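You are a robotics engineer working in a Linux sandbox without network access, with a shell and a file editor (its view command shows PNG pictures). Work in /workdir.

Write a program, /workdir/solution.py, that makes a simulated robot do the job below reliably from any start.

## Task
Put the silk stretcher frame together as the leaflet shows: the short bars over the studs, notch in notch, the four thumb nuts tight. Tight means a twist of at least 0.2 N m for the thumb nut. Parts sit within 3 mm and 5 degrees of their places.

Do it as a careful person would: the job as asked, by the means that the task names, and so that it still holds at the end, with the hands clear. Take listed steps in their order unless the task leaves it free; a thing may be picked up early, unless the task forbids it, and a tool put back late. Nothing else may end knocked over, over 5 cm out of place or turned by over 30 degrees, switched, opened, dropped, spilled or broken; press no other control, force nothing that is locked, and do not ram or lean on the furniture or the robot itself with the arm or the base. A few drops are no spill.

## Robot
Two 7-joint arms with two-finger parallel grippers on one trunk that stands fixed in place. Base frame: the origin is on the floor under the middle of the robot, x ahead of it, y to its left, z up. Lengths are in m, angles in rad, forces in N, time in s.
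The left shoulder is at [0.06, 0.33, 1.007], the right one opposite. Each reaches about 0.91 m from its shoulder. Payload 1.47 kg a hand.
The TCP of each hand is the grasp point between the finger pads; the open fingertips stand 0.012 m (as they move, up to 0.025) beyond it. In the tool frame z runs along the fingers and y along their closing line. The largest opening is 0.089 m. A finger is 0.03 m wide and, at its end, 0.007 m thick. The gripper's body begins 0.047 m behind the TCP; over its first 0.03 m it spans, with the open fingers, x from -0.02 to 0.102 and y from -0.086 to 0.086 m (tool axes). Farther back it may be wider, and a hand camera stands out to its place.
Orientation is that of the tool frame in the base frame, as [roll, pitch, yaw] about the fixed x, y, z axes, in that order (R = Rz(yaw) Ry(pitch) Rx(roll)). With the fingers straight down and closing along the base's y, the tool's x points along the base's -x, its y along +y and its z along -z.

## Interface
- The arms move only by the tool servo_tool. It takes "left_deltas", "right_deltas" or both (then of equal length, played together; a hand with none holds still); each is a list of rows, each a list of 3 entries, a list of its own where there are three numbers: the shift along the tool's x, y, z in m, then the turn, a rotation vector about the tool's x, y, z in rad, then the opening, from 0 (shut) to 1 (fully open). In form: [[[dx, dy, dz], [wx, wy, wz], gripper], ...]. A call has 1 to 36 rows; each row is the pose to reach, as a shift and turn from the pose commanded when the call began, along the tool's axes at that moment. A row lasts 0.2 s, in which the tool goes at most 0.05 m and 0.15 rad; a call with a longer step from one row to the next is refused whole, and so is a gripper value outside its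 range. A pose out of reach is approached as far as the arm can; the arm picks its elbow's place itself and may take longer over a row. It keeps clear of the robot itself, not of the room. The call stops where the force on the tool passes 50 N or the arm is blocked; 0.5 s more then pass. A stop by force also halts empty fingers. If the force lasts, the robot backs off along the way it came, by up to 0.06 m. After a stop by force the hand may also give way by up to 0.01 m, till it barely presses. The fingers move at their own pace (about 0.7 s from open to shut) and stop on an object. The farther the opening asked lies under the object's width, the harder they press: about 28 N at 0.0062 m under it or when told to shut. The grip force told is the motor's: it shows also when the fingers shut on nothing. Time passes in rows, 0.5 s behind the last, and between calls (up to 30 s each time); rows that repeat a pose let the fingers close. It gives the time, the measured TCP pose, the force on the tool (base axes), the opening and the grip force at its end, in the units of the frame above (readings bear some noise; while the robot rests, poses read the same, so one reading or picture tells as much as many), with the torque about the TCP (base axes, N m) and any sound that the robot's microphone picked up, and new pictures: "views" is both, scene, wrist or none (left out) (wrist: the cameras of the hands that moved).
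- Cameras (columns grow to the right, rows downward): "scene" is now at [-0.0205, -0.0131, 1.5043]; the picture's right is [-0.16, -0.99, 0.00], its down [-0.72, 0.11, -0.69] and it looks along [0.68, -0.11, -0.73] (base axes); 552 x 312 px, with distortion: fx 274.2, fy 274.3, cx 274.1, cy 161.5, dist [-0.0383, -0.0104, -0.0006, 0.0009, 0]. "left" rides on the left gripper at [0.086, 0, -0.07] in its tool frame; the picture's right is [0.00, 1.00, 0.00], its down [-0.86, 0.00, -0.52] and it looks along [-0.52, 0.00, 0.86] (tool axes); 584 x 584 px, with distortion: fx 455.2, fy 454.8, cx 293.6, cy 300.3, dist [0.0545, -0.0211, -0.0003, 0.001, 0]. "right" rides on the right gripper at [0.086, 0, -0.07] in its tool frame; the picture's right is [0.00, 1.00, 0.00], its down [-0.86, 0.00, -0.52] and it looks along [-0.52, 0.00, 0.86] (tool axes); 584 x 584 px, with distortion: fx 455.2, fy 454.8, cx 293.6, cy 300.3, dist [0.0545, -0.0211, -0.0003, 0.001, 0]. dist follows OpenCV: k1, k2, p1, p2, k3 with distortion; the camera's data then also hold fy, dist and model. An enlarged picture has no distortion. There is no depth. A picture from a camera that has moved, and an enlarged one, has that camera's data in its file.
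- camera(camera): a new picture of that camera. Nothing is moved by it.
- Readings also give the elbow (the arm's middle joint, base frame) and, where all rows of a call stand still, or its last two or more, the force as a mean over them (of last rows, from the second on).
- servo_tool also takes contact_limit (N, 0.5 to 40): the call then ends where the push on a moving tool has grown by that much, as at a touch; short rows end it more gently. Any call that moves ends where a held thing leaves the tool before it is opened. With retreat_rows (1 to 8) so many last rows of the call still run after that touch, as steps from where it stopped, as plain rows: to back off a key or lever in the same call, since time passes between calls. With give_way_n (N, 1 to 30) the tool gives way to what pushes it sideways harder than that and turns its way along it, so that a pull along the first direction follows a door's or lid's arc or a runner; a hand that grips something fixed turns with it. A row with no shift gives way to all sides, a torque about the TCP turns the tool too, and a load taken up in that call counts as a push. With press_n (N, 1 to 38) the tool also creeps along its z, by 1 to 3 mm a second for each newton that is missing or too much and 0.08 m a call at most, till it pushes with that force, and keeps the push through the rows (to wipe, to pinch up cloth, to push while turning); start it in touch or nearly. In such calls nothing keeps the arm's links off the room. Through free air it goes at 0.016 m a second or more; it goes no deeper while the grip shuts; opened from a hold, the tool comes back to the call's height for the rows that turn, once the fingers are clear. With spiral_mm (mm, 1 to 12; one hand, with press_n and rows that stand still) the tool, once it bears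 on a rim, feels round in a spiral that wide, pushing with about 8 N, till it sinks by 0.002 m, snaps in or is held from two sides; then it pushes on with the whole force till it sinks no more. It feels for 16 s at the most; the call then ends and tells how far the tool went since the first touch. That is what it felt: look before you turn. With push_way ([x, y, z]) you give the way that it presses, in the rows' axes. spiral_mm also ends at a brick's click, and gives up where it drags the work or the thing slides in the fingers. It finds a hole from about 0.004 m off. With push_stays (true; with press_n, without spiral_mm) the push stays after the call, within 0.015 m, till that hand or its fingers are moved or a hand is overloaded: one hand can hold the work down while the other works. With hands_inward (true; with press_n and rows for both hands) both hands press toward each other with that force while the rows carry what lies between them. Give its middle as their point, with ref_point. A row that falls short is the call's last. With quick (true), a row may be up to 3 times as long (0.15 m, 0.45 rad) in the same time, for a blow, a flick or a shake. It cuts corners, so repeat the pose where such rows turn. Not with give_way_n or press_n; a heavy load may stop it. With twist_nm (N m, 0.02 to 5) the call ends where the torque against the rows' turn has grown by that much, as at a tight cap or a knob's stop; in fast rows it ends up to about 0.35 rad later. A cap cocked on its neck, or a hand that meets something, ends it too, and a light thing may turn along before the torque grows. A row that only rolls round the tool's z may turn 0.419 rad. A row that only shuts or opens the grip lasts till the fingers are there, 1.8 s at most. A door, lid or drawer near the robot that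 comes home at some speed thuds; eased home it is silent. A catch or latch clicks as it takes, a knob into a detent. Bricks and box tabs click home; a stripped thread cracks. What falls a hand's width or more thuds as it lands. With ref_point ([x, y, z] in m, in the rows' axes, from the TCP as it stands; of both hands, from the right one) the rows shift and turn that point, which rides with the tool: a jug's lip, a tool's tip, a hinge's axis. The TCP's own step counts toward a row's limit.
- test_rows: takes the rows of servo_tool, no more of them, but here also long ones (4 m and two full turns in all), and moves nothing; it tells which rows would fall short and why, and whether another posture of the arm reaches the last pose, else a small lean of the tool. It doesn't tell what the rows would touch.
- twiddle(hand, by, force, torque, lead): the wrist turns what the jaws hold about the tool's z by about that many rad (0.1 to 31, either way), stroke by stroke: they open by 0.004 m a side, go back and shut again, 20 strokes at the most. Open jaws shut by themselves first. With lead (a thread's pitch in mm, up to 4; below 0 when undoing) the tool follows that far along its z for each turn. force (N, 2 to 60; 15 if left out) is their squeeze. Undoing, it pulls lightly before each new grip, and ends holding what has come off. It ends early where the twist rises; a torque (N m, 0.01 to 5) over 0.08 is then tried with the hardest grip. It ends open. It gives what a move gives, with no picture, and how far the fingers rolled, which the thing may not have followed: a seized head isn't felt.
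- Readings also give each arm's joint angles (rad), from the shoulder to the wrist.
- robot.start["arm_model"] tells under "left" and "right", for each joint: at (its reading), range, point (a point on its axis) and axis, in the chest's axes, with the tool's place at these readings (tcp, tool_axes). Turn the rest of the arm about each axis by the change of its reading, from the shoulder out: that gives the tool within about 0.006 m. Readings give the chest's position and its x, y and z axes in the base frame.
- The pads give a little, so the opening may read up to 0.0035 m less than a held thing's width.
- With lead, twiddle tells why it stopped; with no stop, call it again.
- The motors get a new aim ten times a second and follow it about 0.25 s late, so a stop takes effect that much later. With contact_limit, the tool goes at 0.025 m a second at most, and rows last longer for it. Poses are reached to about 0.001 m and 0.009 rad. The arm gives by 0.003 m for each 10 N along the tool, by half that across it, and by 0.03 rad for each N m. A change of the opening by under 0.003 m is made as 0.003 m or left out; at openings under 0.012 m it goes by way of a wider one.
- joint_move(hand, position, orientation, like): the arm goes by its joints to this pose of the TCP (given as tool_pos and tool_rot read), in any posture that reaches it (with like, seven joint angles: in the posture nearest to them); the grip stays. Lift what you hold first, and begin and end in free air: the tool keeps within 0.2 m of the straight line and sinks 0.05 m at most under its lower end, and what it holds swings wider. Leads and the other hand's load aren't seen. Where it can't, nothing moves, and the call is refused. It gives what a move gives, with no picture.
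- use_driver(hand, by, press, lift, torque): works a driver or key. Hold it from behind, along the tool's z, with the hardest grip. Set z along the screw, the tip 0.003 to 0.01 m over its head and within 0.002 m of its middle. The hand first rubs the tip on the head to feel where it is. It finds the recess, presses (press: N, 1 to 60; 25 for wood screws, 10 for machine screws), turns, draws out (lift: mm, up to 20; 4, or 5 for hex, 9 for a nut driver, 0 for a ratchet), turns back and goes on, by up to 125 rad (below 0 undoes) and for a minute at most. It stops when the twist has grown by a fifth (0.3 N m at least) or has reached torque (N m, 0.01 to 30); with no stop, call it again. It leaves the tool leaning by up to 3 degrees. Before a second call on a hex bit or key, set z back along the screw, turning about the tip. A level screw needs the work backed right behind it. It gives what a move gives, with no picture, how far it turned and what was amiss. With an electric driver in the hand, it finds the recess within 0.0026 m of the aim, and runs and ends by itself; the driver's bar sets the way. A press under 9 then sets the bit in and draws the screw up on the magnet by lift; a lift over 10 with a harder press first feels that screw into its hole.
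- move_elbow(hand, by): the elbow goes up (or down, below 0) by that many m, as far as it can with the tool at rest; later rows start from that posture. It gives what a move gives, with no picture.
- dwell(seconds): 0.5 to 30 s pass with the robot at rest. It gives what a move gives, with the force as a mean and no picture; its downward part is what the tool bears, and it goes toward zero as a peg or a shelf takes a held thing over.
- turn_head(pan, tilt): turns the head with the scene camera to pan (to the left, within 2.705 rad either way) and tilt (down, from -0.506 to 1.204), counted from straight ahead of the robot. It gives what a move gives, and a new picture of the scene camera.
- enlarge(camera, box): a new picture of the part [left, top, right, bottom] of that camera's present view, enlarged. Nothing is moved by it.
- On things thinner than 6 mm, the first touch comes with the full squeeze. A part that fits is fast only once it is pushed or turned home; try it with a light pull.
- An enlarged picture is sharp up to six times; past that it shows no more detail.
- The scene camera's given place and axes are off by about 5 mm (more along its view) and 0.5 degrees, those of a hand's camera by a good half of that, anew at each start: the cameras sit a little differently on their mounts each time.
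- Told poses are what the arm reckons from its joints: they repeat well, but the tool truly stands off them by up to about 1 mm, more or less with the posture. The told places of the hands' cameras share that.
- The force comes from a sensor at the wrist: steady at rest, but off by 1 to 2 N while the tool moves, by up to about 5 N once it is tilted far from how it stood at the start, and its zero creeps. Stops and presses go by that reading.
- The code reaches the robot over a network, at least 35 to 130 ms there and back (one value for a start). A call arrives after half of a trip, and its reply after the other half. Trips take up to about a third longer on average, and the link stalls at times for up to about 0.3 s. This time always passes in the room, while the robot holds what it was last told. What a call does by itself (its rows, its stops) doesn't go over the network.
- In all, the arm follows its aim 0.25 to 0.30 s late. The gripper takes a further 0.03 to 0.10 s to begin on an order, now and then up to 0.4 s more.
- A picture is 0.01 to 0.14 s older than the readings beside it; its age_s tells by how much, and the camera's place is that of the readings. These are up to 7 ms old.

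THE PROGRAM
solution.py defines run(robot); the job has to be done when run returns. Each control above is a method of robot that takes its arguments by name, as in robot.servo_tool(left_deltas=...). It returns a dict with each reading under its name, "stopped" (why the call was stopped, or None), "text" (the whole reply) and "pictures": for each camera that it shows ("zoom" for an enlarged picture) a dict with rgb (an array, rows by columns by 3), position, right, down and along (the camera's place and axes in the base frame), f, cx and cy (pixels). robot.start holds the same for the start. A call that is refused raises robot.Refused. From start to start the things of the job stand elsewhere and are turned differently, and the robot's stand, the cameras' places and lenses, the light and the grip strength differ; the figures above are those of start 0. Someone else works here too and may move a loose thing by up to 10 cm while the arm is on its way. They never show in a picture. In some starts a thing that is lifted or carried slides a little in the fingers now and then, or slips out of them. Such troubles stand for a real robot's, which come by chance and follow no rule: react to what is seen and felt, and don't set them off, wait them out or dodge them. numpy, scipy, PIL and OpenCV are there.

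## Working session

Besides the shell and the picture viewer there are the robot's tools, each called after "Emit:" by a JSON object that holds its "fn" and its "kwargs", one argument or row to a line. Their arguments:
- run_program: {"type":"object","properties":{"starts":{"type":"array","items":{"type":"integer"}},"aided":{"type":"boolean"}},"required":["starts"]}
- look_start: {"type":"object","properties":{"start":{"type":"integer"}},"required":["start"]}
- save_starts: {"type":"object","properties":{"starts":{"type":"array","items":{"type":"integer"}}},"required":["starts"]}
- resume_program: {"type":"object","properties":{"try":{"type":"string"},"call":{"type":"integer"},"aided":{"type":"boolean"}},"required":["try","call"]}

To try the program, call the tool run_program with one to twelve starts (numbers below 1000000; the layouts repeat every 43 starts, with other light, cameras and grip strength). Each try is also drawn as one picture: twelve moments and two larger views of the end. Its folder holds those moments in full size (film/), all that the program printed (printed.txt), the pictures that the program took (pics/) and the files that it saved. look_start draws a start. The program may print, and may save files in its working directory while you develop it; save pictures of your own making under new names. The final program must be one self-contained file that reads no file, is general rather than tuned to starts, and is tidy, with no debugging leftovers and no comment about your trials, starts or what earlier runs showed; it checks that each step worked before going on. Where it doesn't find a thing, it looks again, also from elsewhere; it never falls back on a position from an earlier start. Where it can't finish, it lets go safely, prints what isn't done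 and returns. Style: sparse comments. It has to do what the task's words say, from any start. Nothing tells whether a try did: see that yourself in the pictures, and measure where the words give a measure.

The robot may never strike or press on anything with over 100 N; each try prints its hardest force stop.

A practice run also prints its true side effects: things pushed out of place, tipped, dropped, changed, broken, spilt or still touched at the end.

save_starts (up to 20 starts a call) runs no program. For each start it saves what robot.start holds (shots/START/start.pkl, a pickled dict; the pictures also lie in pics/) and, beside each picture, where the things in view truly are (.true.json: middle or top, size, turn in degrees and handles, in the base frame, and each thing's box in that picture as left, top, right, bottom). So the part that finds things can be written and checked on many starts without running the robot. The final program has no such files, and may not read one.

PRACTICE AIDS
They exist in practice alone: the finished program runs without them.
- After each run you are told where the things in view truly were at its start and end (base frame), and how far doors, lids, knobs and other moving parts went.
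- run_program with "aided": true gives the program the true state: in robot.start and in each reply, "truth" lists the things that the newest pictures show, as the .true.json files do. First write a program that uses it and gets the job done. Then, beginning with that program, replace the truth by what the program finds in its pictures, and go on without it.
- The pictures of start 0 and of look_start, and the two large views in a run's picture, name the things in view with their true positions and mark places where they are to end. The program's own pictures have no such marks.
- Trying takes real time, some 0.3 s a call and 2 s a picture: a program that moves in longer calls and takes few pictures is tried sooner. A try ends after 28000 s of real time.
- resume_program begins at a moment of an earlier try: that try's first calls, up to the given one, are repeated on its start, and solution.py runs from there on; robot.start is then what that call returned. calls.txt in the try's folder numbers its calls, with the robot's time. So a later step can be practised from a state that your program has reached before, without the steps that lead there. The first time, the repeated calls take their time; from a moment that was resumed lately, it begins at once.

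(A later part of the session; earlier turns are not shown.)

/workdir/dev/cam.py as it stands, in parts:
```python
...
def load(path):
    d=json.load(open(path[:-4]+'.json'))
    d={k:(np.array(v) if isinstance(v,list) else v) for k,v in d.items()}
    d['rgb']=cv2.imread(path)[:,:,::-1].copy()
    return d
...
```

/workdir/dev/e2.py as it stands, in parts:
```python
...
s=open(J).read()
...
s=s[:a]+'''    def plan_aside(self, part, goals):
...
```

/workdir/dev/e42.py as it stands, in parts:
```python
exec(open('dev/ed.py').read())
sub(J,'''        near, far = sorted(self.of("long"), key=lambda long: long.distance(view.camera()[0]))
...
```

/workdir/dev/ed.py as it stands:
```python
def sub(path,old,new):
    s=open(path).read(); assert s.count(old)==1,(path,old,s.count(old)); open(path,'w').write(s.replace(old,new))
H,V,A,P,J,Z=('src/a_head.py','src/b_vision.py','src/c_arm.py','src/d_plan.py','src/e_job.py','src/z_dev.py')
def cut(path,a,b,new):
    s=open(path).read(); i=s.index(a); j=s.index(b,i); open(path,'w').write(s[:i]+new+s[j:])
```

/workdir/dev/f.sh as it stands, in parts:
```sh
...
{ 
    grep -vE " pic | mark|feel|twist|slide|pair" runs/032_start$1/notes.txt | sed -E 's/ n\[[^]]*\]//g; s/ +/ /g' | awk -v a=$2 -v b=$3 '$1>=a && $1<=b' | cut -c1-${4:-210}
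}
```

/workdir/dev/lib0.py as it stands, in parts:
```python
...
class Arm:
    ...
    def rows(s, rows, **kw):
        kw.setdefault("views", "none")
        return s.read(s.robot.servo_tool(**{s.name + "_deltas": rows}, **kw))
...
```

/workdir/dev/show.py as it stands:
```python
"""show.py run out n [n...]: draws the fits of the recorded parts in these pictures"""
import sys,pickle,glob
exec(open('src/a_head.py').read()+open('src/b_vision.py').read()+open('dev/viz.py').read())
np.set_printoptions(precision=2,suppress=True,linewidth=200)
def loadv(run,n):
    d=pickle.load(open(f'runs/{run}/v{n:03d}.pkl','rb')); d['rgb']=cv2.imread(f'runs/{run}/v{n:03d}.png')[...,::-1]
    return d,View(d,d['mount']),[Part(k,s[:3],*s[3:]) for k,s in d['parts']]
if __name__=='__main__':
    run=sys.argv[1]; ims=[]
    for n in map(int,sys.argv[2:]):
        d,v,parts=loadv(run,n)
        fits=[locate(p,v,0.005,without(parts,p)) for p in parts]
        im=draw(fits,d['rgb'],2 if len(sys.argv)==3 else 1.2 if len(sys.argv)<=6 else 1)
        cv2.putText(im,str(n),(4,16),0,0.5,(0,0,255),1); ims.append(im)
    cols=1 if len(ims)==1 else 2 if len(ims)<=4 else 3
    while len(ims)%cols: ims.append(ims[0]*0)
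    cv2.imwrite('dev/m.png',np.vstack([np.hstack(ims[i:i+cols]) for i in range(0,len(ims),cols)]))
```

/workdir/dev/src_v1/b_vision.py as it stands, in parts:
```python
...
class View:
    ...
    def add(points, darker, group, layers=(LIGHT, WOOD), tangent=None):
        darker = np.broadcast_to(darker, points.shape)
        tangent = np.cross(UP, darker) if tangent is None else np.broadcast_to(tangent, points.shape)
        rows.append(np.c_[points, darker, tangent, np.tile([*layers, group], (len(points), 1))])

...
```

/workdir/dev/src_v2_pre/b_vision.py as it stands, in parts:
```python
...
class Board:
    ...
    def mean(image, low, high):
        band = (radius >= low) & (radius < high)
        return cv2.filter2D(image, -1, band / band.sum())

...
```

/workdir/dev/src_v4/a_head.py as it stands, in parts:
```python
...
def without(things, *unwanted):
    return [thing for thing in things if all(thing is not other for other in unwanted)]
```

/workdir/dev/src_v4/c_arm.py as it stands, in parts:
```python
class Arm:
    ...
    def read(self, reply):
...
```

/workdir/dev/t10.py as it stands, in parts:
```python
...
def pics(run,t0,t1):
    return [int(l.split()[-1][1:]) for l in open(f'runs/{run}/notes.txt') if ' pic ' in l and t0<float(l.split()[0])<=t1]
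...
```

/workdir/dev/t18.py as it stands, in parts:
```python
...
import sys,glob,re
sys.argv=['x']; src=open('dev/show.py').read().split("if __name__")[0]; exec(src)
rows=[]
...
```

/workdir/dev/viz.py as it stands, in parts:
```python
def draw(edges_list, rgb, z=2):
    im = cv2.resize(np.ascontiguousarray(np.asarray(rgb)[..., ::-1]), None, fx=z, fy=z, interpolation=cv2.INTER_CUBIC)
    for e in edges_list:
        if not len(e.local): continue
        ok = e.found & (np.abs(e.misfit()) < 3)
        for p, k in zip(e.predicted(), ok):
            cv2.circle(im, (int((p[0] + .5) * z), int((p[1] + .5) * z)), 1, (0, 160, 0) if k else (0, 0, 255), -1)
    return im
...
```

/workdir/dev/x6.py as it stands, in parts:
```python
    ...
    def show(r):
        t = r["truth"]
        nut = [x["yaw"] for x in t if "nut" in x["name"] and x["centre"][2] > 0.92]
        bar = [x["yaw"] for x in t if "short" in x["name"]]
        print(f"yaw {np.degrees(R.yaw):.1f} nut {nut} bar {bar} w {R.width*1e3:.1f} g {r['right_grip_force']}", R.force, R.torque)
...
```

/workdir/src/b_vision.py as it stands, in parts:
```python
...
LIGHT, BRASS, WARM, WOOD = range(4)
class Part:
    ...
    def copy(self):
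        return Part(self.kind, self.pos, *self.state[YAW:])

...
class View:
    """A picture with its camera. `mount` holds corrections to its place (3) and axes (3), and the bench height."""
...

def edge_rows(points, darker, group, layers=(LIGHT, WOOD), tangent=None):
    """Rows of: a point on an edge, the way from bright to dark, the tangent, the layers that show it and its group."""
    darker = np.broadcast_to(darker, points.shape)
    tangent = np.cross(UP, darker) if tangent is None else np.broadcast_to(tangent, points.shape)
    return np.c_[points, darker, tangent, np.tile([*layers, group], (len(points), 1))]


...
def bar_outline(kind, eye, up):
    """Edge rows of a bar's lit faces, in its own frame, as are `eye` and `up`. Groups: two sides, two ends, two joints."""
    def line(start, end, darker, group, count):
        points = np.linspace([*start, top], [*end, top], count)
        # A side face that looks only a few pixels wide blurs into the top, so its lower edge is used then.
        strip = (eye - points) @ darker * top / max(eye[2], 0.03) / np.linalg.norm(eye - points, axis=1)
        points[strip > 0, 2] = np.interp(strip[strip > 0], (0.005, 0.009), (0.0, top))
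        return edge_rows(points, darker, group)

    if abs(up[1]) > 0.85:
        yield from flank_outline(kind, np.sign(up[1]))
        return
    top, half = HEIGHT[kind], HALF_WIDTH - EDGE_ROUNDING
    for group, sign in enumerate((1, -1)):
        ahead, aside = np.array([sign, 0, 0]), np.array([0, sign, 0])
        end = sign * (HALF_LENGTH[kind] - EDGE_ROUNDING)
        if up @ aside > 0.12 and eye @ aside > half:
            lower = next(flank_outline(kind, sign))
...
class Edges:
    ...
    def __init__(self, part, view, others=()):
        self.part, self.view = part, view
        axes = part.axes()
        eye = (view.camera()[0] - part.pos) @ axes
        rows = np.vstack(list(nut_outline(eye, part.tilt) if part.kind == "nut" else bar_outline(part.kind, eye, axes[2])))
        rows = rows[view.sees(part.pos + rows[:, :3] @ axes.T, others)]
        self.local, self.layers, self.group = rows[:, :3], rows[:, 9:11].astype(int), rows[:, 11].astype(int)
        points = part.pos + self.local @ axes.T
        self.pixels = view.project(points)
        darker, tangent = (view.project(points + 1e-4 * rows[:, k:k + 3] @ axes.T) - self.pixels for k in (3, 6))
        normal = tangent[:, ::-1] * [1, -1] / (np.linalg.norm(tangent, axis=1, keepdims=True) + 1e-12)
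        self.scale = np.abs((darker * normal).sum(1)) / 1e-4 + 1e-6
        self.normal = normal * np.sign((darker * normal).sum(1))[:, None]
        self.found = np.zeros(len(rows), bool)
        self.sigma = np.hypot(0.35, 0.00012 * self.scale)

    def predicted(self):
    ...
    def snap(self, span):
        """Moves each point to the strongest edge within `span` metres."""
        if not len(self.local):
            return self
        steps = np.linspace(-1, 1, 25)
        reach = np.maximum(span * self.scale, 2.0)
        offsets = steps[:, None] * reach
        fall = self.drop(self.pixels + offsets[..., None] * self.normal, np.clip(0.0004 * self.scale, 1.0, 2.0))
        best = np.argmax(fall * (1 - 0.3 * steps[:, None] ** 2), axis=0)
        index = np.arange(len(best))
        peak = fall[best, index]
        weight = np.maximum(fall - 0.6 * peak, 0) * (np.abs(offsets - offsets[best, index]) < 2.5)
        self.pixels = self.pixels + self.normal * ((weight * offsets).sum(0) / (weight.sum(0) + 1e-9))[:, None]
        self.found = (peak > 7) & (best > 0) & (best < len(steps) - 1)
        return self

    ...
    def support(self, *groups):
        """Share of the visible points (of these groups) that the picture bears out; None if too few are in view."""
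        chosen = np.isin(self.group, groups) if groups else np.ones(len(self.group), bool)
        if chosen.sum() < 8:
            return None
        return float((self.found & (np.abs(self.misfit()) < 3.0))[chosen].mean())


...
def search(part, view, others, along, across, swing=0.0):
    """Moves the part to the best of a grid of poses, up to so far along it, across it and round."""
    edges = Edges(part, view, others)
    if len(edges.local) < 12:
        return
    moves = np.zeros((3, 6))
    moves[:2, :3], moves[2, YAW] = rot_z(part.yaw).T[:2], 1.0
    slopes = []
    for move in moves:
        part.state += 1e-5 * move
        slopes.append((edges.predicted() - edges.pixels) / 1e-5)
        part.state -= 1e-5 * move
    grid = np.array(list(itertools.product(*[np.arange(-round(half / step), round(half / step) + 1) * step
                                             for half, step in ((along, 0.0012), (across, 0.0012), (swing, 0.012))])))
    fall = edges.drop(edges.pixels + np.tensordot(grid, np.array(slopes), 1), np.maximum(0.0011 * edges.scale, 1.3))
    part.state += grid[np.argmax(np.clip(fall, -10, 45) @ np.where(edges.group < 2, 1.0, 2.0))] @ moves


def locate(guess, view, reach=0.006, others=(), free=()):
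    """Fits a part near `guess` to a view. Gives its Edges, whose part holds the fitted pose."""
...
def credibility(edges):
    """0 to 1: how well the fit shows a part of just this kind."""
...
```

Emit:
{"fn": "run_program", "kwargs": {
  "starts": [40,41,42,55,58,61,68,72,73,75,79,81]
}}

```text
start 40: the program ran to its end; ended at 746 s after 331 calls; force stops 0; side effects: none; picture: runs/033_start40/film.png
truly, at the start (base frame, m): long frame bar middle [0.659, -0.232, 0.914], turned 84.0 degrees; long frame bar middle [0.574, -0.252, 0.914], turned -81.0 degrees; short frame bar middle [0.564, -0.029, 0.909], turned 0.0 degrees; short frame bar middle [0.59, -0.435, 0.909], turned 0.0 degrees; thumb nut middle [0.558, 0.073, 0.907], turned 50.0 degrees; thumb nut middle [0.66, -0.509, 0.907], turned -48.0 degrees; thumb nut middle [0.693, 0.108, 0.907], turned -110.0 degrees; thumb nut middle [0.554, -0.502, 0.907], turned 139.0 degrees
truly, at the end (base frame, m): long frame bar middle [0.627, -0.112, 0.914], turned 90.0 degrees; long frame bar middle [0.496, -0.109, 0.914], turned 89.0 degrees; short frame bar middle [0.563, 0.005, 0.909], turned -1.0 degrees; short frame bar middle [0.561, -0.225, 0.909], turned -1.0 degrees; thumb nut middle [0.498, 0.006, 0.925], turned 120.0 degrees; thumb nut middle [0.495, -0.224, 0.925], turned 57.0 degrees; thumb nut middle [0.627, 0.003, 0.925], turned 86.0 degrees; thumb nut middle [0.626, -0.227, 0.925], turned -118.0 degrees
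The frame is together and its four thumb nuts are tight.

start 41: the program ran to its end; ended at 808 s after 380 calls; force stops 0; side effects: none; picture: runs/033_start41/film.png
truly, at the start (base frame, m): long frame bar middle [0.552, -0.122, 0.914], turned -89.0 degrees; long frame bar middle [0.476, -0.129, 0.914], turned -94.0 degrees; short frame bar middle [0.32, 0.121, 0.909], turned -98.0 degrees; short frame bar middle [0.396, -0.178, 0.909], turned -96.0 degrees; thumb nut middle [0.341, -0.036, 0.907], turned 68.0 degrees; thumb nut middle [0.392, -0.333, 0.907], turned -45.0 degrees; thumb nut middle [0.434, 0.075, 0.907], turned 22.0 degrees; thumb nut middle [0.329, -0.392, 0.907], turned -2.0 degrees; frame leaflet middle [0.699, -0.2, 1.02], turned -90.0 degrees
truly, at the end (base frame, m): long frame bar middle [0.489, 0.15, 0.914], turned -90.0 degrees; long frame bar middle [0.359, 0.149, 0.914], turned -90.0 degrees; short frame bar middle [0.424, 0.264, 0.909], turned 0.0 degrees; short frame bar middle [0.424, 0.034, 0.909], turned -179.0 degrees; thumb nut middle [0.489, 0.265, 0.925], turned -147.0 degrees; thumb nut middle [0.49, 0.035, 0.925], turned 73.0 degrees; thumb nut middle [0.36, 0.264, 0.925], turned 118.0 degrees; thumb nut middle [0.359, 0.034, 0.925], turned 141.0 degrees
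The frame is together and its four thumb nuts are tight.

start 42: the program ran to its end; ended at 1013 s after 491 calls; force stops 0; side effects: none; picture: runs/033_start42/film.png
truly, at the start (base frame, m): long frame bar middle [0.655, -0.224, 0.914], turned -85.0 degrees; long frame bar middle [0.6, -0.18, 0.914], turned -90.0 degrees; short frame bar middle [0.609, 0.039, 0.909], turned -169.0 degrees; short frame bar middle [0.529, -0.224, 0.909], turned -84.0 degrees; thumb nut middle [0.495, -0.039, 0.907], turned 131.0 degrees; thumb nut middle [0.505, -0.439, 0.907], turned -154.0 degrees; thumb nut middle [0.522, 0.129, 0.907], turned 155.0 degrees; thumb nut middle [0.472, -0.339, 0.907], turned -168.0 degrees
truly, at the end (base frame, m): long frame bar middle [0.504, -0.059, 0.914], turned -91.0 degrees; long frame bar middle [0.634, -0.062, 0.914], turned -90.0 degrees; short frame bar middle [0.57, 0.055, 0.909], turned 179.0 degrees; short frame bar middle [0.568, -0.175, 0.909], turned 179.0 degrees; thumb nut middle [0.502, -0.174, 0.925], turned -130.0 degrees; thumb nut middle [0.506, 0.056, 0.925], turned -29.0 degrees; thumb nut middle [0.635, 0.053, 0.925], turned -78.0 degrees; thumb nut middle [0.633, -0.177, 0.925], turned -67.0 degrees
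Setback: the fingers did not close on the thumb nut.
Setback: the short bar slipped out of the fingers.
Setback: the short bar slipped out of the fingers.
The frame is together and its four thumb nuts are tight.

start 55: the program ran to its end; ended at 866 s after 385 calls; force stops 0; side effects: none; picture: runs/033_start55/film.png
truly, at the start (base frame, m): long frame bar middle [0.529, -0.154, 0.914], turned -90.0 degrees; long frame bar middle [0.435, -0.179, 0.914], turned -86.0 degrees; short frame bar middle [0.36, 0.011, 0.909], turned -101.0 degrees; short frame bar middle [0.481, -0.385, 0.909], turned 6.0 degrees; thumb nut middle [0.316, -0.214, 0.907], turned 53.0 degrees; thumb nut middle [0.351, -0.464, 0.907], turned -42.0 degrees; thumb nut middle [0.432, 0.037, 0.907], turned -123.0 degrees; thumb nut middle [0.339, -0.276, 0.907], turned -52.0 degrees; frame leaflet middle [0.699, -0.25, 1.02], turned -90.0 degrees
truly, at the end (base frame, m): long frame bar middle [0.353, 0.221, 0.914], turned -91.0 degrees; long frame bar middle [0.483, 0.22, 0.914], turned -90.0 degrees; short frame bar middle [0.419, 0.335, 0.909], turned -1.0 degrees; short frame bar middle [0.417, 0.106, 0.909], turned 0.0 degrees; thumb nut middle [0.355, 0.336, 0.925], turned -167.0 degrees; thumb nut middle [0.352, 0.106, 0.925], turned 120.0 degrees; thumb nut middle [0.484, 0.335, 0.925], turned 2.0 degrees; thumb nut middle [0.483, 0.105, 0.925], turned 56.0 degrees
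The frame is together and its four thumb nuts are tight.

start 58: the program ran to its end; ended at 889 s after 408 calls; force stops 0; side effects: none; picture: runs/033_start58/film.png
truly, at the start (base frame, m): long frame bar middle [0.673, -0.054, 0.914], turned -83.0 degrees; long frame bar middle [0.565, -0.062, 0.914], turned -92.0 degrees; short frame bar middle [0.565, 0.157, 0.909], turned -3.0 degrees; short frame bar middle [0.494, -0.181, 0.909], turned -90.0 degrees; thumb nut middle [0.679, 0.268, 0.907], turned 113.0 degrees; thumb nut middle [0.525, -0.32, 0.907], turned 141.0 degrees; thumb nut middle [0.702, 0.212, 0.907], turned -93.0 degrees; thumb nut middle [0.603, -0.29, 0.907], turned -76.0 degrees
truly, at the end (base frame, m): long frame bar middle [0.636, -0.038, 0.914], turned -91.0 degrees; long frame bar middle [0.506, -0.038, 0.914], turned -91.0 degrees; short frame bar middle [0.572, 0.078, 0.909], turned 0.0 degrees; short frame bar middle [0.57, -0.153, 0.909], turned -180.0 degrees; thumb nut middle [0.637, 0.077, 0.925], turned -101.0 degrees; thumb nut middle [0.635, -0.153, 0.925], turned -122.0 degrees; thumb nut middle [0.504, -0.153, 0.925], turned 96.0 degrees; thumb nut middle [0.507, 0.077, 0.925], turned 53.0 degrees
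The frame is together and its four thumb nuts are tight.

start 61: the program ran to its end; ended at 1015 s after 467 calls; force stops 0; side effects: none; picture: runs/033_start61/film.png
truly, at the start (base frame, m): long frame bar middle [0.651, -0.037, 0.914], turned -93.0 degrees; long frame bar middle [0.574, -0.054, 0.914], turned -93.0 degrees; short frame bar middle [0.518, 0.028, 0.909], turned -87.0 degrees; short frame bar middle [0.57, -0.247, 0.909], turned 0.0 degrees; thumb nut middle [0.546, 0.247, 0.907], turned 104.0 degrees; thumb nut middle [0.485, -0.347, 0.907], turned 133.0 degrees; thumb nut middle [0.552, 0.17, 0.907], turned -126.0 degrees; thumb nut middle [0.668, -0.332, 0.907], turned 174.0 degrees
truly, at the end (base frame, m): long frame bar middle [0.503, -0.021, 0.914], turned -90.0 degrees; long frame bar middle [0.633, -0.019, 0.914], turned -90.0 degrees; short frame bar middle [0.568, 0.095, 0.909], turned 0.0 degrees; short frame bar middle [0.567, -0.135, 0.909], turned 1.0 degrees; thumb nut middle [0.503, 0.094, 0.925], turned 162.0 degrees; thumb nut middle [0.633, -0.134, 0.925], turned -139.0 degrees; thumb nut middle [0.633, 0.096, 0.925], turned -56.0 degrees; thumb nut middle [0.502, -0.136, 0.925], turned -12.0 degrees
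Setback: the short bar slipped out of the fingers.
Setback: the thumb nut slipped out of the fingers.
Setback: the thumb nut slipped out of the fingers.
Setback: the thumb nut slipped out of the fingers.
The frame is together and its four thumb nuts are tight.

start 68: the program ran to its end; ended at 948 s after 476 calls; force stops 0; side effects: none; picture: runs/033_start68/film.png
truly, at the start (base frame, m): long frame bar middle [0.563, -0.152, 0.914], turned -93.0 degrees; long frame bar middle [0.49, -0.101, 0.914], turned -99.0 degrees; short frame bar middle [0.423, 0.196, 0.909], turned -79.0 degrees; short frame bar middle [0.507, -0.34, 0.909], turned 5.0 degrees; thumb nut middle [0.416, -0.005, 0.907], turned 100.0 degrees; thumb nut middle [0.476, -0.421, 0.907], turned -11.0 degrees; thumb nut middle [0.594, 0.194, 0.907], turned -129.0 degrees; thumb nut middle [0.391, -0.173, 0.907], turned -115.0 degrees; frame leaflet middle [0.749, -0.2, 1.02], turned -90.0 degrees
truly, at the end (base frame, m): long frame bar middle [0.396, 0.182, 0.914], turned -91.0 degrees; long frame bar middle [0.526, 0.177, 0.914], turned -90.0 degrees; short frame bar middle [0.462, 0.295, 0.909], turned -2.0 degrees; short frame bar middle [0.459, 0.064, 0.909], turned 179.0 degrees; thumb nut middle [0.397, 0.296, 0.925], turned -146.0 degrees; thumb nut middle [0.525, 0.062, 0.925], turned 124.0 degrees; thumb nut middle [0.527, 0.292, 0.925], turned 95.0 degrees; thumb nut middle [0.394, 0.067, 0.925], turned -18.0 degrees
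Setback: a long bar is not where it should be.
The frame is together and its four thumb nuts are tight.

start 72: the program ran to its end; ended at 913 s after 391 calls; force stops 0; side effects: none; picture: runs/033_start72/film.png
truly, at the start (base frame, m): long frame bar middle [0.552, -0.048, 0.914], turned -98.0 degrees; long frame bar middle [0.479, -0.025, 0.914], turned 91.0 degrees; short frame bar middle [0.518, 0.178, 0.909], turned 5.0 degrees; short frame bar middle [0.398, -0.125, 0.909], turned -74.0 degrees; thumb nut middle [0.41, 0.262, 0.907], turned -33.0 degrees; thumb nut middle [0.479, -0.252, 0.907], turned 1.0 degrees; thumb nut middle [0.585, 0.293, 0.907], turned 163.0 degrees; thumb nut middle [0.589, -0.311, 0.907], turned -166.0 degrees
truly, at the end (base frame, m): long frame bar middle [0.402, -0.019, 0.914], turned -90.0 degrees; long frame bar middle [0.532, -0.021, 0.914], turned 90.0 degrees; short frame bar middle [0.467, -0.135, 0.909], turned -1.0 degrees; short frame bar middle [0.467, 0.095, 0.909], turned 179.0 degrees; thumb nut middle [0.532, 0.094, 0.925], turned 28.0 degrees; thumb nut middle [0.402, -0.134, 0.925], turned 91.0 degrees; thumb nut middle [0.532, -0.136, 0.925], turned -35.0 degrees; thumb nut middle [0.402, 0.096, 0.925], turned 159.0 degrees
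Setback: a short bar is not where it should be.
Setback: a long bar is not where it should be.
The frame is together and its four thumb nuts are tight.

start 73: the program ran to its end; ended at 839 s after 385 calls; force stops 0; side effects: none; picture: runs/033_start73/film.png
truly, at the start (base frame, m): long frame bar middle [0.527, -0.036, 0.914], turned -96.0 degrees; long frame bar middle [0.443, 0.026, 0.914], turned -98.0 degrees; short frame bar middle [0.442, 0.322, 0.909], turned 34.0 degrees; short frame bar middle [0.455, -0.25, 0.909], turned -13.0 degrees; thumb nut middle [0.372, 0.027, 0.907], turned -94.0 degrees; thumb nut middle [0.339, -0.04, 0.907], turned -97.0 degrees; thumb nut middle [0.374, 0.078, 0.907], turned 43.0 degrees; thumb nut middle [0.564, -0.326, 0.907], turned 89.0 degrees; frame leaflet middle [0.699, -0.1, 1.02], turned -90.0 degrees
truly, at the end (base frame, m): long frame bar middle [0.486, -0.162, 0.914], turned -91.0 degrees; long frame bar middle [0.356, -0.162, 0.914], turned -91.0 degrees; short frame bar middle [0.419, -0.277, 0.909], turned -180.0 degrees; short frame bar middle [0.423, -0.048, 0.909], turned 0.0 degrees; thumb nut middle [0.357, -0.047, 0.925], turned 5.0 degrees; thumb nut middle [0.484, -0.277, 0.925], turned -62.0 degrees; thumb nut middle [0.487, -0.047, 0.925], turned 139.0 degrees; thumb nut middle [0.355, -0.277, 0.925], turned 175.0 degrees
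The frame is together and its four thumb nuts are tight.

start 75: the program ran to its end; ended at 1076 s after 520 calls; force stops 0; side effects: none; picture: runs/033_start75/film.png
truly, at the start (base frame, m): long frame bar middle [0.514, -0.007, 0.914], turned 93.0 degrees; long frame bar middle [0.449, -0.124, 0.914], turned 94.0 degrees; short frame bar middle [0.412, 0.171, 0.909], turned 96.0 degrees; short frame bar middle [0.386, -0.333, 0.909], turned -89.0 degrees; thumb nut middle [0.337, -0.011, 0.907], turned 128.0 degrees; thumb nut middle [0.446, -0.338, 0.907], turned 56.0 degrees; thumb nut middle [0.536, 0.189, 0.907], turned -148.0 degrees; thumb nut middle [0.329, -0.338, 0.907], turned -137.0 degrees; frame leaflet middle [0.699, -0.2, 1.02], turned -90.0 degrees
truly, at the end (base frame, m): long frame bar middle [0.357, 0.002, 0.914], turned 90.0 degrees; long frame bar middle [0.487, 0.002, 0.914], turned 90.0 degrees; short frame bar middle [0.422, 0.117, 0.909], turned 180.0 degrees; short frame bar middle [0.422, -0.113, 0.909], turned 0.0 degrees; thumb nut middle [0.487, -0.113, 0.925], turned 172.0 degrees; thumb nut middle [0.487, 0.117, 0.925], turned 179.0 degrees; thumb nut middle [0.356, -0.113, 0.925], turned -52.0 degrees; thumb nut middle [0.357, 0.117, 0.925], turned 54.0 degrees
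Setback: the thumb nut slipped out of the fingers.
Setback: the long bar slipped out of the fingers.
Setback: the thumb nut slipped out of the fingers.
Setback: the thumb nut slipped out of the fingers.
Setback: the thumb nut slipped out of the fingers.
The frame is together and its four thumb nuts are tight.

start 79: the program ran to its end; ended at 939 s after 464 calls; force stops 0; side effects: none; picture: runs/033_start79/film.png
truly, at the start (base frame, m): long frame bar middle [0.65, -0.122, 0.914], turned -103.0 degrees; long frame bar middle [0.571, -0.107, 0.914], turned -89.0 degrees; short frame bar middle [0.589, 0.084, 0.909], turned 0.0 degrees; short frame bar middle [0.587, -0.386, 0.909], turned 27.0 degrees; thumb nut middle [0.651, 0.288, 0.907], turned -84.0 degrees; thumb nut middle [0.498, -0.076, 0.907], turned -94.0 degrees; thumb nut middle [0.703, 0.161, 0.907], turned 59.0 degrees; thumb nut middle [0.496, -0.162, 0.907], turned 40.0 degrees
truly, at the end (base frame, m): long frame bar middle [0.632, 0.029, 0.914], turned -90.0 degrees; long frame bar middle [0.502, 0.032, 0.914], turned -90.0 degrees; short frame bar middle [0.568, 0.146, 0.909], turned -1.0 degrees; short frame bar middle [0.566, -0.084, 0.909], turned -1.0 degrees; thumb nut middle [0.633, 0.144, 0.925], turned 22.0 degrees; thumb nut middle [0.632, -0.086, 0.925], turned -19.0 degrees; thumb nut middle [0.503, 0.147, 0.925], turned -110.0 degrees; thumb nut middle [0.501, -0.083, 0.925], turned 127.0 degrees
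Setback: a long bar is not where it should be.
Setback: a long bar is not where it should be.
The frame is together and its four thumb nuts are tight.

start 81: the program ran to its end; ended at 1501 s after 696 calls; force stops 0; side effects: none; picture: runs/033_start81/film.png
truly, at the start (base frame, m): long frame bar middle [0.657, -0.157, 0.914], turned -87.0 degrees; long frame bar middle [0.589, -0.213, 0.914], turned -85.0 degrees; short frame bar middle [0.612, 0.263, 0.909], turned -160.0 degrees; short frame bar middle [0.502, -0.357, 0.909], turned -86.0 degrees; thumb nut middle [0.569, 0.066, 0.907], turned 98.0 degrees; thumb nut middle [0.629, -0.407, 0.907], turned 97.0 degrees; thumb nut middle [0.663, 0.134, 0.907], turned 61.0 degrees; thumb nut middle [0.52, -0.092, 0.907], turned -48.0 degrees
truly, at the end (base frame, m): long frame bar middle [0.633, -0.051, 0.914], turned -91.0 degrees; long frame bar middle [0.503, -0.051, 0.914], turned -91.0 degrees; short frame bar middle [0.57, 0.063, 0.909], turned -180.0 degrees; short frame bar middle [0.566, -0.166, 0.909], turned 0.0 degrees; thumb nut middle [0.501, -0.166, 0.925], turned 163.0 degrees; thumb nut middle [0.505, 0.064, 0.925], turned -128.0 degrees; thumb nut middle [0.635, 0.064, 0.925], turned -171.0 degrees; thumb nut middle [0.631, -0.166, 0.925], turned 27.0 degrees
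Setback: the short bar slipped out of the fingers.
Setback: a short bar is not where it should be.
Setback: a long bar is not where it should be.
Setback: a long bar is not where it should be.
Setback: a long bar is not where it should be.
Setback: a long bar is not where it should be.
Setback: a long bar is not where it should be.
Setback: a short bar is not where it should be.
Setback: the short bar slipped out of the fingers.
Setback: the short bar slipped out of the fingers.
Setback: the short bar slipped out of the fingers.
Setback: a long bar is not where it should be.
Setback: the short bar slipped out of the fingers.
The frame is together and its four thumb nuts are tight.
```

```bash
cd /workdir && for s in 42 68 72 79 81; do echo "== $s"; grep -vE " mark|twist|untw" runs/033_start$s/notes.txt | sed -E 's/ +/ /g' | grep -B4 -E "SETBACK (a |the fingers)" | grep -v survey | cut -c1-150; done
```

```text
== 42
 78.9 c39 take left nut [494.35 -40.09 0. ] -> [578. 135. 0.] cost 1.2 shift 0 lean 0.0 space 0.021
 99.4 c46 pic v017
 99.4 c46 expect nut [-0.36 0.34 0. 0. 0. 0. ] 1.00/1.00
 104.5 c49 closed left nut w 0.0 22.6 [-0.38 -0.21 -0.01] [ 0.69 0.36 0.02 1.68 -0.01 1.1 -0.07]
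 104.5 c49 SETBACK the fingers did not close on the thumb nut
== 68
 291.9 c176 pic v050
 291.9 c176 expect short [ 0.33 -0.24 0.18 1.08 1.53 0. ] 0.28/0.96/-/-/1.00/0.70
 291.9 c176 expect short [ 0.18 -0.22 0. 1.27 0. 0. ] 0.28/0.96/-/-/1.00/0.70
 291.9 c176 expect long [0.74 0.78 0. 5.74 0. 0. ] 1.00/0.00/-/0.83/-/-
 291.9 c176 SETBACK a long bar is not where it should be
== 72
 65.0 c31 site [468. -20. 0.] front 0.338 cost 1.0
 65.0 c31 take left short [ 398.07 -126.13 0. ] -> [478. 330. 0.] cost 1.8 shift 0 lean 0.0 space 0.041
 84.9 c38 pic v015
 84.9 c38 expect short [ 0.01 0. 0. 12. 0. 0. ] 0.02/0.00/-/0.00/0.00/0.00
 84.9 c38 SETBACK a short bar is not where it should be
--
 221.4 c113 pic v035
 221.4 c113 expect short [ 0.46 0.13 0.11 -0.09 1.17 0. ] 0.53/0.96/-/-/0.85/1.00
 221.4 c113 expect short [0.38 0.14 0. 0.06 0. 0. ] 0.53/0.96/-/-/0.85/1.00
 221.4 c113 expect long [0.1 0.86 0. 2.58 0. 0. ] 0.00/1.00/-/0.83/-/-
 221.4 c113 SETBACK a long bar is not where it should be
== 79
 114.3 c59 put -0.1
 116.9 c61 take right long [ 649.62 -120.92 0. ] -> [503. 30. 0.] cost 0.1 shift 0 lean 0.0 space 0.038
 125.8 c65 pic v021
 125.8 c65 expect long [ 2.73 -8.95 0. 16.49 0. 0. ] 0.08/0.00/-/0.33/-/0.00
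 125.8 c65 SETBACK a long bar is not where it should be
--
 262.3 c145 pic v043
 262.3 c145 expect short [ 0.05 -0.06 0.33 0.76 -1.17 0. ] 0.64/0.96/-/-/-/0.85
 262.3 c145 expect short [-0.2 -0.07 0. 1.1 0. 0. ] 0.70/0.96/-/-/1.00/0.70
 262.3 c145 expect long [ -0.1 -0.1 0. -13.19 0. 0. ] 0.00/0.73/1.00/-/-/-
 262.3 c145 SETBACK a long bar is not where it should be
== 81
 278.3 c148 expect long [-0.07 -0.38 0. 0.81 0. 0. ] 1.00/1.00/1.00/-/-/-
 283.4 c150 feel short [0. 0.] [0.24 0.48 3.95] [-0.2, -0.2, 0.3]
 284.7 c152 pic v044
 284.7 c152 expect short [ -0.85 0.02 -3.13 -0.5 -14.7 0. ] 0.87/1.00/-/-/1.00/0.00
 284.7 c152 SETBACK a short bar is not where it should be
--
 335.4 c174 pic v051
 335.4 c174 expect long [0.45 0.17 0. 0.74 0. 0. ] 1.00/1.00/0.97/1.00/1.00/1.00
 335.4 c174 expect long [0.44 0.14 0. 0.11 0. 0. ] 1.00/0.04/0.88/0.88/1.00/1.00
 335.4 c174 SETBACK a long bar is not where it should be
--
 369.4 c189 pic v056
 369.4 c189 expect long [ 0.62 -0.02 0. 0.24 0. 0. ] 1.00/1.00/1.00/1.00/1.00/1.00
 369.4 c189 expect long [ 0.72 -0.06 0. -0.2 0. 0. ] 1.00/0.00/0.90/0.90/1.00/1.00
 369.4 c189 SETBACK a long bar is not where it should be
--
 398.4 c201 pic v061
 398.4 c201 expect long [0.5 0.58 0. 0.73 0. 0. ] 1.00/1.00/1.00/0.97/1.00/1.00
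 398.4 c201 expect long [0.57 0.65 0. 0.22 0. 0. ] 1.00/0.00/0.88/0.88/1.00/1.00
 398.4 c201 SETBACK a long bar is not where it should be
--
 433.2 c216 pic v066
 433.2 c216 expect long [0.33 0.36 0. 0.9 0. 0. ] 1.00/1.00/1.00/0.97/0.95/1.00
 433.2 c216 expect long [0.34 0.4 0. 0.55 0. 0. ] 1.00/0.00/0.85/0.93/1.00/1.00
 433.2 c216 SETBACK a long bar is not where it should be
--
 462.1 c228 pic v071
 462.1 c228 expect long [ 0.42 -0.07 0. 0.93 0. 0. ] 1.00/1.00/1.00/1.00/1.00/1.00
 462.1 c228 expect long [ 0.43 -0.1 0. 0.26 0. 0. ] 1.00/0.04/0.88/0.88/1.00/1.00
 462.1 c228 SETBACK a long bar is not where it should be
--
 508.2 c252 expect long [ 0.42 -0.4 0. -2.71 0. 0. ] 0.42/0.93/0.83/-/-/-
 513.5 c254 feel short [0. 0.] [0.68 0.46 0.31] [-2.9, -1.0, 6.6]
 516.6 c257 pic v080
 516.6 c257 expect short [-0. -0.18 0.68 0.56 6.35 0. ] 1.00/1.00/0.00/-/-/-
 516.6 c257 SETBACK a short bar is not where it should be
--
 772.6 c376 pic v117
 772.6 c376 expect short [ 0.23 -0.02 -0.19 0.28 3.15 0. ] 0.42/0.96/-/-/-/1.00
 772.6 c376 expect short [ 0.21 0.01 0. -0.19 0. 0. ] 0.45/0.96/-/-/-/1.00
 772.6 c376 expect long [-1.26 0.73 0. -1.75 0. 0. ] 0.00/1.00/-/0.72/-/-
 772.6 c376 SETBACK a long bar is not where it should be
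```

```bash
cd /workdir && cat > dev/mm.py <<'E'
"""mm.py run:n[:x0,y0,x1,y1] ...: fits drawn on pictures of several runs"""
import sys
args=sys.argv[1:]; exec(open('dev/show.py').read().split("if __name__")[0])
ims=[]
for a in args:
    run,n=a.split(':')[:2]
    d,v,parts=loadv(run,int(n))
    fits=[locate(p,v,0.005,without(parts,p)) for p in parts]
    im=draw(fits,d['rgb'],1); cv2.putText(im,a,(4,16),0,0.5,(0,0,255),1); ims.append(im)
cols=min(3,len(ims))
while len(ims)%cols: ims.append(ims[0]*0)
cv2.imwrite('dev/m.png',np.vstack([np.hstack(ims[i:i+cols]) for i in range(0,len(ims),cols)]))
E
python dev/mm.py 033_start68:50 033_start72:35 033_start79:43 033_start81:44 033_start81:51 033_start81:80
```

```text
(no output)
```

View /workdir/dev/m.png

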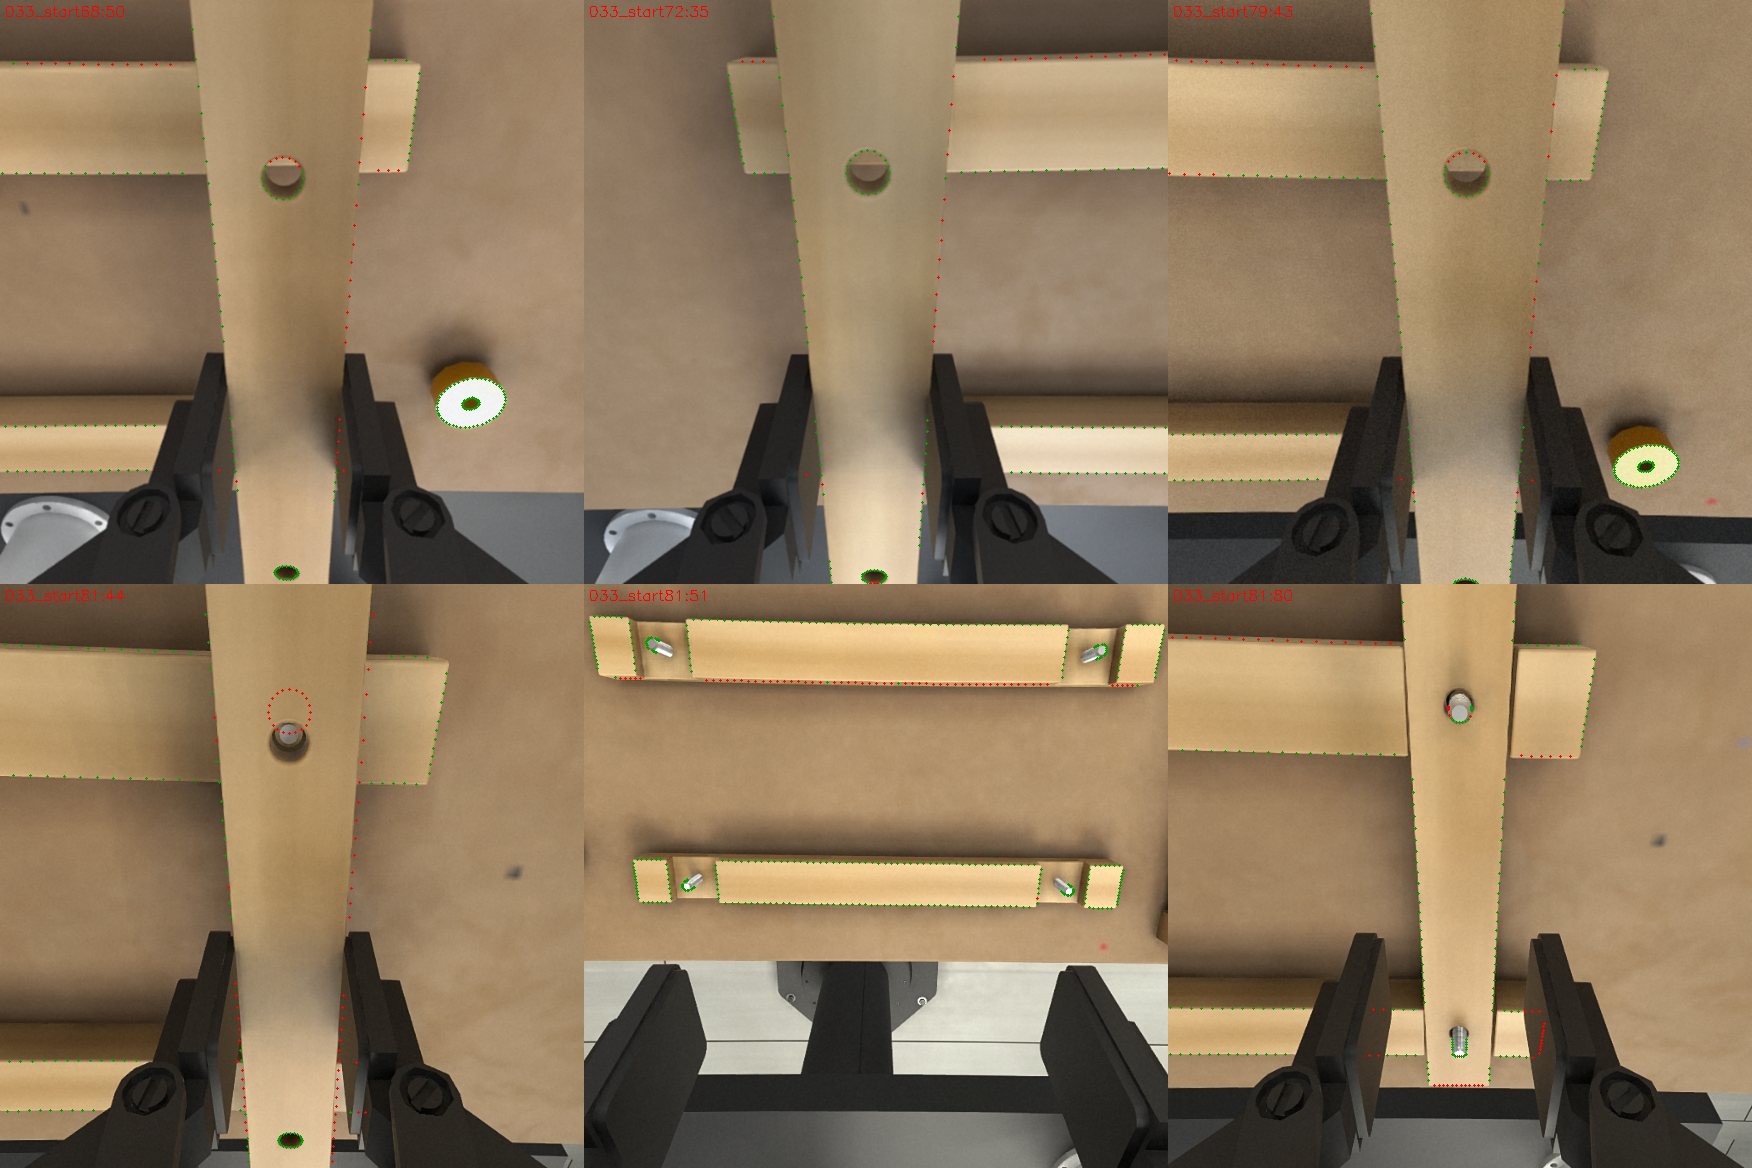

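```bash
cd /workdir && cp -r src dev/src_v5 && cat > dev/e43.py <<'E'
exec(open('dev/ed.py').read())
sub(V,'''def edge_rows(points, darker, group, layers=(LIGHT, WOOD), tangent=None):
    """Rows of: a point on an edge, the way from bright to dark, the tangent, the layers that show it and its group."""''',
'''def edge_rows(points, darker, group, layers=(LIGHT, WOOD), tangent=None, slack=0.0):
    """Rows of: a point on an edge, the way from bright to dark, the tangent, its slack, the layers that show it, its group."""''')
sub(V,"np.c_[points, darker, tangent, np.tile(","np.c_[points, darker, tangent, np.broadcast_to(slack, len(points)), np.tile(")
cut(V,"        # A side face that looks only","    if abs(up[1]) > 0.85:",'''        # Of a side face that looks narrow, the upper or the lower edge may show.
        strip = (eye - points) @ darker * top / max(eye[2], 0.03)
        is_narrow = (strip > 0) & (strip < 0.02 * np.linalg.norm(eye - points, axis=1))
        points[is_narrow, 2] = top / 2
        return edge_rows(points, darker, group, slack=is_narrow * strip / 2)

''')
sub(V,"rows[:, 9:11].astype(int), rows[:, 11].astype(int)","rows[:, 10:12].astype(int), rows[:, 12].astype(int)")
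sub(V,"        self.sigma = np.hypot(0.35, 0.00012 * self.scale)\n","        self.sigma, self.slack = np.hypot(0.35, 0.00012 * self.scale), rows[:, 9] * self.scale\n")
sub(V,"reach = np.maximum(span * self.scale, 2.0)\n","reach = np.maximum(span * self.scale, 2.0) + self.slack\n")
sub(V,'''        self.pixels = self.pixels + self.normal * ((weight * offsets).sum(0) / (weight.sum(0) + 1e-9))[:, None]
''','''        shift = (weight * offsets).sum(0) / (weight.sum(0) + 1e-9)
        self.pixels = self.pixels + self.normal * (shift - np.clip(shift, -self.slack, self.slack))[:, None]
''')
sub(V,"np.maximum(0.0011 * edges.scale, 1.3))","np.maximum(0.0011 * edges.scale, 1.3) + edges.slack)")
E
python dev/e43.py && cat > dev/t19.py <<'E'
"""t19.py srcdir out: refits the bars of every picture that an expect used"""
import sys,glob,re,pickle
from multiprocessing import Pool
srcdir,out=sys.argv[1:3]
exec(open(srcdir+'/a_head.py').read()+open(srcdir+'/b_vision.py').read())
def loadv(run,n):
    d=pickle.load(open(f'runs/{run}/v{n:03d}.pkl','rb')); d['rgb']=cv2.imread(f'runs/{run}/v{n:03d}.png')[...,::-1]
    return d,View(d,d['mount']),[Part(k,s[:3],*s[3:]) for k,s in d['parts']]
def work(run):
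    cv2.setNumThreads(1)
    res={}; last=None; pics={}
    for l in open(f'runs/{run}/notes.txt'):
        m=re.search(r' pic v(\d+)',l)
        if m: last=int(m.group(1))
        m=re.search(r' expect (long|short)',l)
        if m: pics.setdefault(last,set()).add(m.group(1))
    for n,kinds in pics.items():
        d,v,parts=loadv(run,n)
        for i,p in enumerate(parts):
            if p.kind in kinds and not p.roll:
                e=locate(p,v,0.007,without(parts,p))
                if len(e.local)>25: res[run,n,i]=dict(kind=p.kind,z=p.pos[2],pose=e.part.state.copy(),prior=p.state.copy(),sup=[e.support(g) for g in range(6)],sides=e.support(0,1),rest=e.support(2,3,4,5),scale=np.median(e.scale),cred=credibility(e),hand=d['pos'])
    return res
runs=[r[5:] for pat in ('025','032','033') for r in sorted(glob.glob(f'runs/{pat}_*'))]
R={}
with Pool(8) as P:
    for r in P.map(work,runs): R.update(r)
pickle.dump(R,open(out,'wb'))
print(len(R),'sides<0.55:',sum((r['sides'] or 1e-9)<0.55 for r in R.values() if r['sides'] is not None),'<0.45:',sum(r['sides']<0.45 for r in R.values() if r['sides'] is not None),'rest<0.55:',sum(r['rest']<0.55 for r in R.values() if r['rest'] is not None))
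E
nproc; for v in dev/src_v4 dev/src_v5 src; do OMP_NUM_THREADS=1 python dev/t19.py $v /tmp/R_$(basename $v).pkl; done
```

```text
2
1519 sides<0.55: 15 <0.45: 14 rest<0.55: 22
1519 sides<0.55: 25 <0.45: 14 rest<0.55: 21
1519 sides<0.55: 12 <0.45: 11 rest<0.55: 21
```

```bash
cd /workdir && python - <<'E'
import pickle,numpy as np
np.set_printoptions(precision=2,suppress=True,linewidth=200)
A=pickle.load(open('/tmp/R_src_v4.pkl','rb')); B=pickle.load(open('/tmp/R_src.pkl','rb'))
f=lambda s:'/'.join('-' if x is None else f'{x:.2f}' for x in s)
for k,r in B.items():
    if (r['sides'] is not None and r['sides']<0.62) or (r['rest'] is not None and r['rest']<0.62):
        print(k,r['kind'],f"z{r['z']*1e3:.0f} hand{r['hand'][2]*1e3:.0f}",f(r['sup']),'| old',f(A[k]['sup']),((r['pose']-r['prior'])*1e3)[[0,1,3]])
# spacing in inspect views
for name,R in (('old',A),('new',B)):
    sp={}
    for (run,n,i),r in R.items():
        if r['kind']=='long' and r['hand'][2]>0.19: sp.setdefault((run,n),[]).append(r['pose'][0])
    s=np.array([abs(v[0]-v[1]) for v in sp.values() if len(v)==2])*1e3; s=s[abs(s-130)<1.5]
    print(name,len(s),s.mean(),s.std())
d=np.array([(B[k]['pose']-A[k]['pose'])[[0,1,3]] for k in B if k in A])*1e3
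print(np.percentile(np.abs(d),[50,90,99],axis=0))
E
```

```text
('025_start12', 26, 2) long z50 hand78 0.84/0.31/-/-/-/- | old 0.84/0.31/-/-/-/- [0.56 0.01 7.15]
('025_start12', 41, 7) short z50 hand78 0.26/0.96/-/-/-/1.00 | old 0.26/0.96/-/-/-/1.00 [ 0.32 -0.22  2.32]
('025_start13', 40, 3) short z24 hand52 0.49/0.67/-/-/0.00/1.00 | old 0.49/0.67/-/-/0.00/1.00 [1.29 0.07 1.54]
('025_start13', 41, 3) short z24 hand52 0.83/1.00/-/-/0.25/0.95 | old 0.83/1.00/-/-/0.25/0.95 [ 0.23 -0.05  1.24]
('025_start18', 18, 2) long z-0 hand78 0.04/0.00/-/-/-/- | old 0.04/0.00/-/-/-/- [ -0.49   0.06 -72.3 ]
('025_start18', 20, 2) long z-0 hand78 0.00/0.00/-/-/-/- | old 0.00/0.00/-/-/-/- [  3.58  -0.31 -36.  ]
('025_start18', 36, 1) short z0 hand78 1.00/1.00/0.00/-/-/- | old 1.00/1.00/0.00/-/-/- [ 0.    0.03 -0.84]
('025_start19', 25, 1) long z0 hand78 0.74/0.96/0.61/-/-/- | old 0.74/0.96/0.61/-/-/- [0.16 0.66 0.95]
('025_start24', 51, 0) short z-0 hand29 0.94/0.89/-/-/1.00/0.20 | old 0.94/0.89/-/-/1.00/0.20 [ 0.07  0.37 -0.44]
('025_start24', 52, 0) short z49 hand78 0.33/0.92/-/-/0.10/1.00 | old 0.33/0.92/-/-/0.10/1.00 [-0.87 -0.43 -0.62]
('032_start25', 51, 6) short z12 hand41 0.80/0.72/-/-/0.75/0.30 | old 0.80/0.72/-/-/0.75/0.30 [  1.14  -0.66 -10.43]
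('032_start25', 52, 6) short z59 hand86 0.37/0.36/-/-/0.20/0.85 | old 0.37/0.36/-/-/0.20/0.85 [-0.19  2.05  3.21]
('032_start25', 60, 1) short z50 hand78 0.21/0.75/-/-/1.00/0.00 | old 0.21/0.75/-/-/1.00/0.00 [ 6.74 -0.1  -6.05]
('032_start25', 61, 1) short z0 hand78 1.00/1.00/0.00/-/-/- | old 1.00/1.00/0.00/-/-/- [ 0.   -0.08  3.68]
('032_start29', 16, 2) short z0 hand29 0.55/0.59/-/-/-/0.00 | old 0.55/0.59/-/-/-/0.00 [-0.08 -0.02  6.2 ]
('032_start30', 157, 0) short z49 hand78 0.39/0.26/-/-/0.00/0.95 | old 0.39/0.26/-/-/0.00/0.95 [  1.43   0.61 -11.15]
('032_start35', 46, 7) long z12 hand40 0.84/0.85/-/0.00/-/- | old 0.84/0.85/-/0.00/-/- [0.03 0.11 4.07]
('032_start36', 56, 1) long z0 hand78 0.97/1.00/-/0.00/-/- | old 0.97/1.00/-/0.00/-/- [ 0.48  0.01 -0.18]
('032_start39', 42, 7) short z13 hand41 0.42/1.00/-/-/0.00/1.00 | old 0.42/1.00/-/-/0.00/1.00 [ 0.92 -0.42 -8.34]
('033_start40', 22, 3) long z0 hand78 -/0.50/1.00/-/0.64/- | old -/0.38/1.00/-/0.18/- [-1.08 -0.87  9.52]
('033_start40', 34, 0) short z0 hand79 1.00/1.00/0.00/-/-/- | old 1.00/1.00/0.00/-/-/- [ 0.01  0.46 -1.05]
('033_start42', 49, 1) long z0 hand78 1.00/0.90/-/0.31/-/- | old 1.00/0.87/-/0.19/-/- [ 1.01 -0.    0.09]
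('033_start55', 42, 2) long z0 hand78 1.00/0.97/1.00/-/0.11/- | old 1.00/0.97/1.00/-/0.42/- [0.51 0.77 0.96]
('033_start61', 17, 0) short z50 hand78 0.12/0.50/-/-/-/1.00 | old 0.12/0.50/-/-/-/1.00 [ 0.2  -0.78 -2.05]
('033_start61', 22, 3) long z0 hand78 1.00/1.00/0.18/-/-/- | old 1.00/1.00/0.18/-/-/- [0.1  0.   0.79]
('033_start68', 50, 1) short z51 hand79 0.28/0.96/-/-/1.00/0.70 | old 0.28/0.96/-/-/1.00/0.70 [ 0.18 -0.22  1.27]
('033_start68', 63, 7) short z50 hand78 0.56/0.96/-/-/-/0.75 | old 0.56/0.96/-/-/-/0.75 [-2.61 -0.12 -0.4 ]
('033_start72', 15, 2) short z0 hand78 0.02/0.00/-/0.00/0.00/0.00 | old 0.02/0.00/-/0.00/0.00/0.00 [ 0.01  0.   12.  ]
('033_start72', 25, 1) long z0 hand76 0.76/1.00/0.63/-/0.37/- | old 0.76/1.00/0.63/-/0.37/- [ 0.92 -0.   -1.15]
('033_start75', 54, 0) short z24 hand52 0.12/0.03/-/-/0.00/1.00 | old 0.12/0.03/-/-/0.00/1.00 [ 0.84 -0.   -1.76]
('033_start79', 21, 3) long z0 hand78 0.08/0.00/-/0.33/-/0.00 | old 0.08/0.00/-/0.33/-/0.00 [ 2.73 -8.95 16.49]
('033_start81', 23, 1) long z50 hand79 0.08/0.66/-/-/-/- | old 0.08/0.66/-/-/-/- [-0.06 -0.   -1.62]
('033_start81', 43, 7) short z50 hand78 0.06/0.97/-/-/1.00/0.15 | old 0.06/0.97/-/-/1.00/0.15 [ 5.39 -0.42 -7.85]
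('033_start81', 44, 7) short z24 hand55 0.00/0.56/-/-/1.00/0.00 | old 0.00/0.56/-/-/1.00/0.00 [ 2.87 -0.11 -1.48]
('033_start81', 80, 7) short z0 hand78 1.00/1.00/0.00/-/-/- | old 1.00/1.00/0.00/-/-/- [ 0.   -0.17  0.71]
old 109 129.75621837662186 0.3386681313016895
new 109 129.89694016396098 0.34274203622163596
[[0.   0.   0.  ]
 [0.07 0.   0.24]
 [0.3  0.34 3.05]]
```

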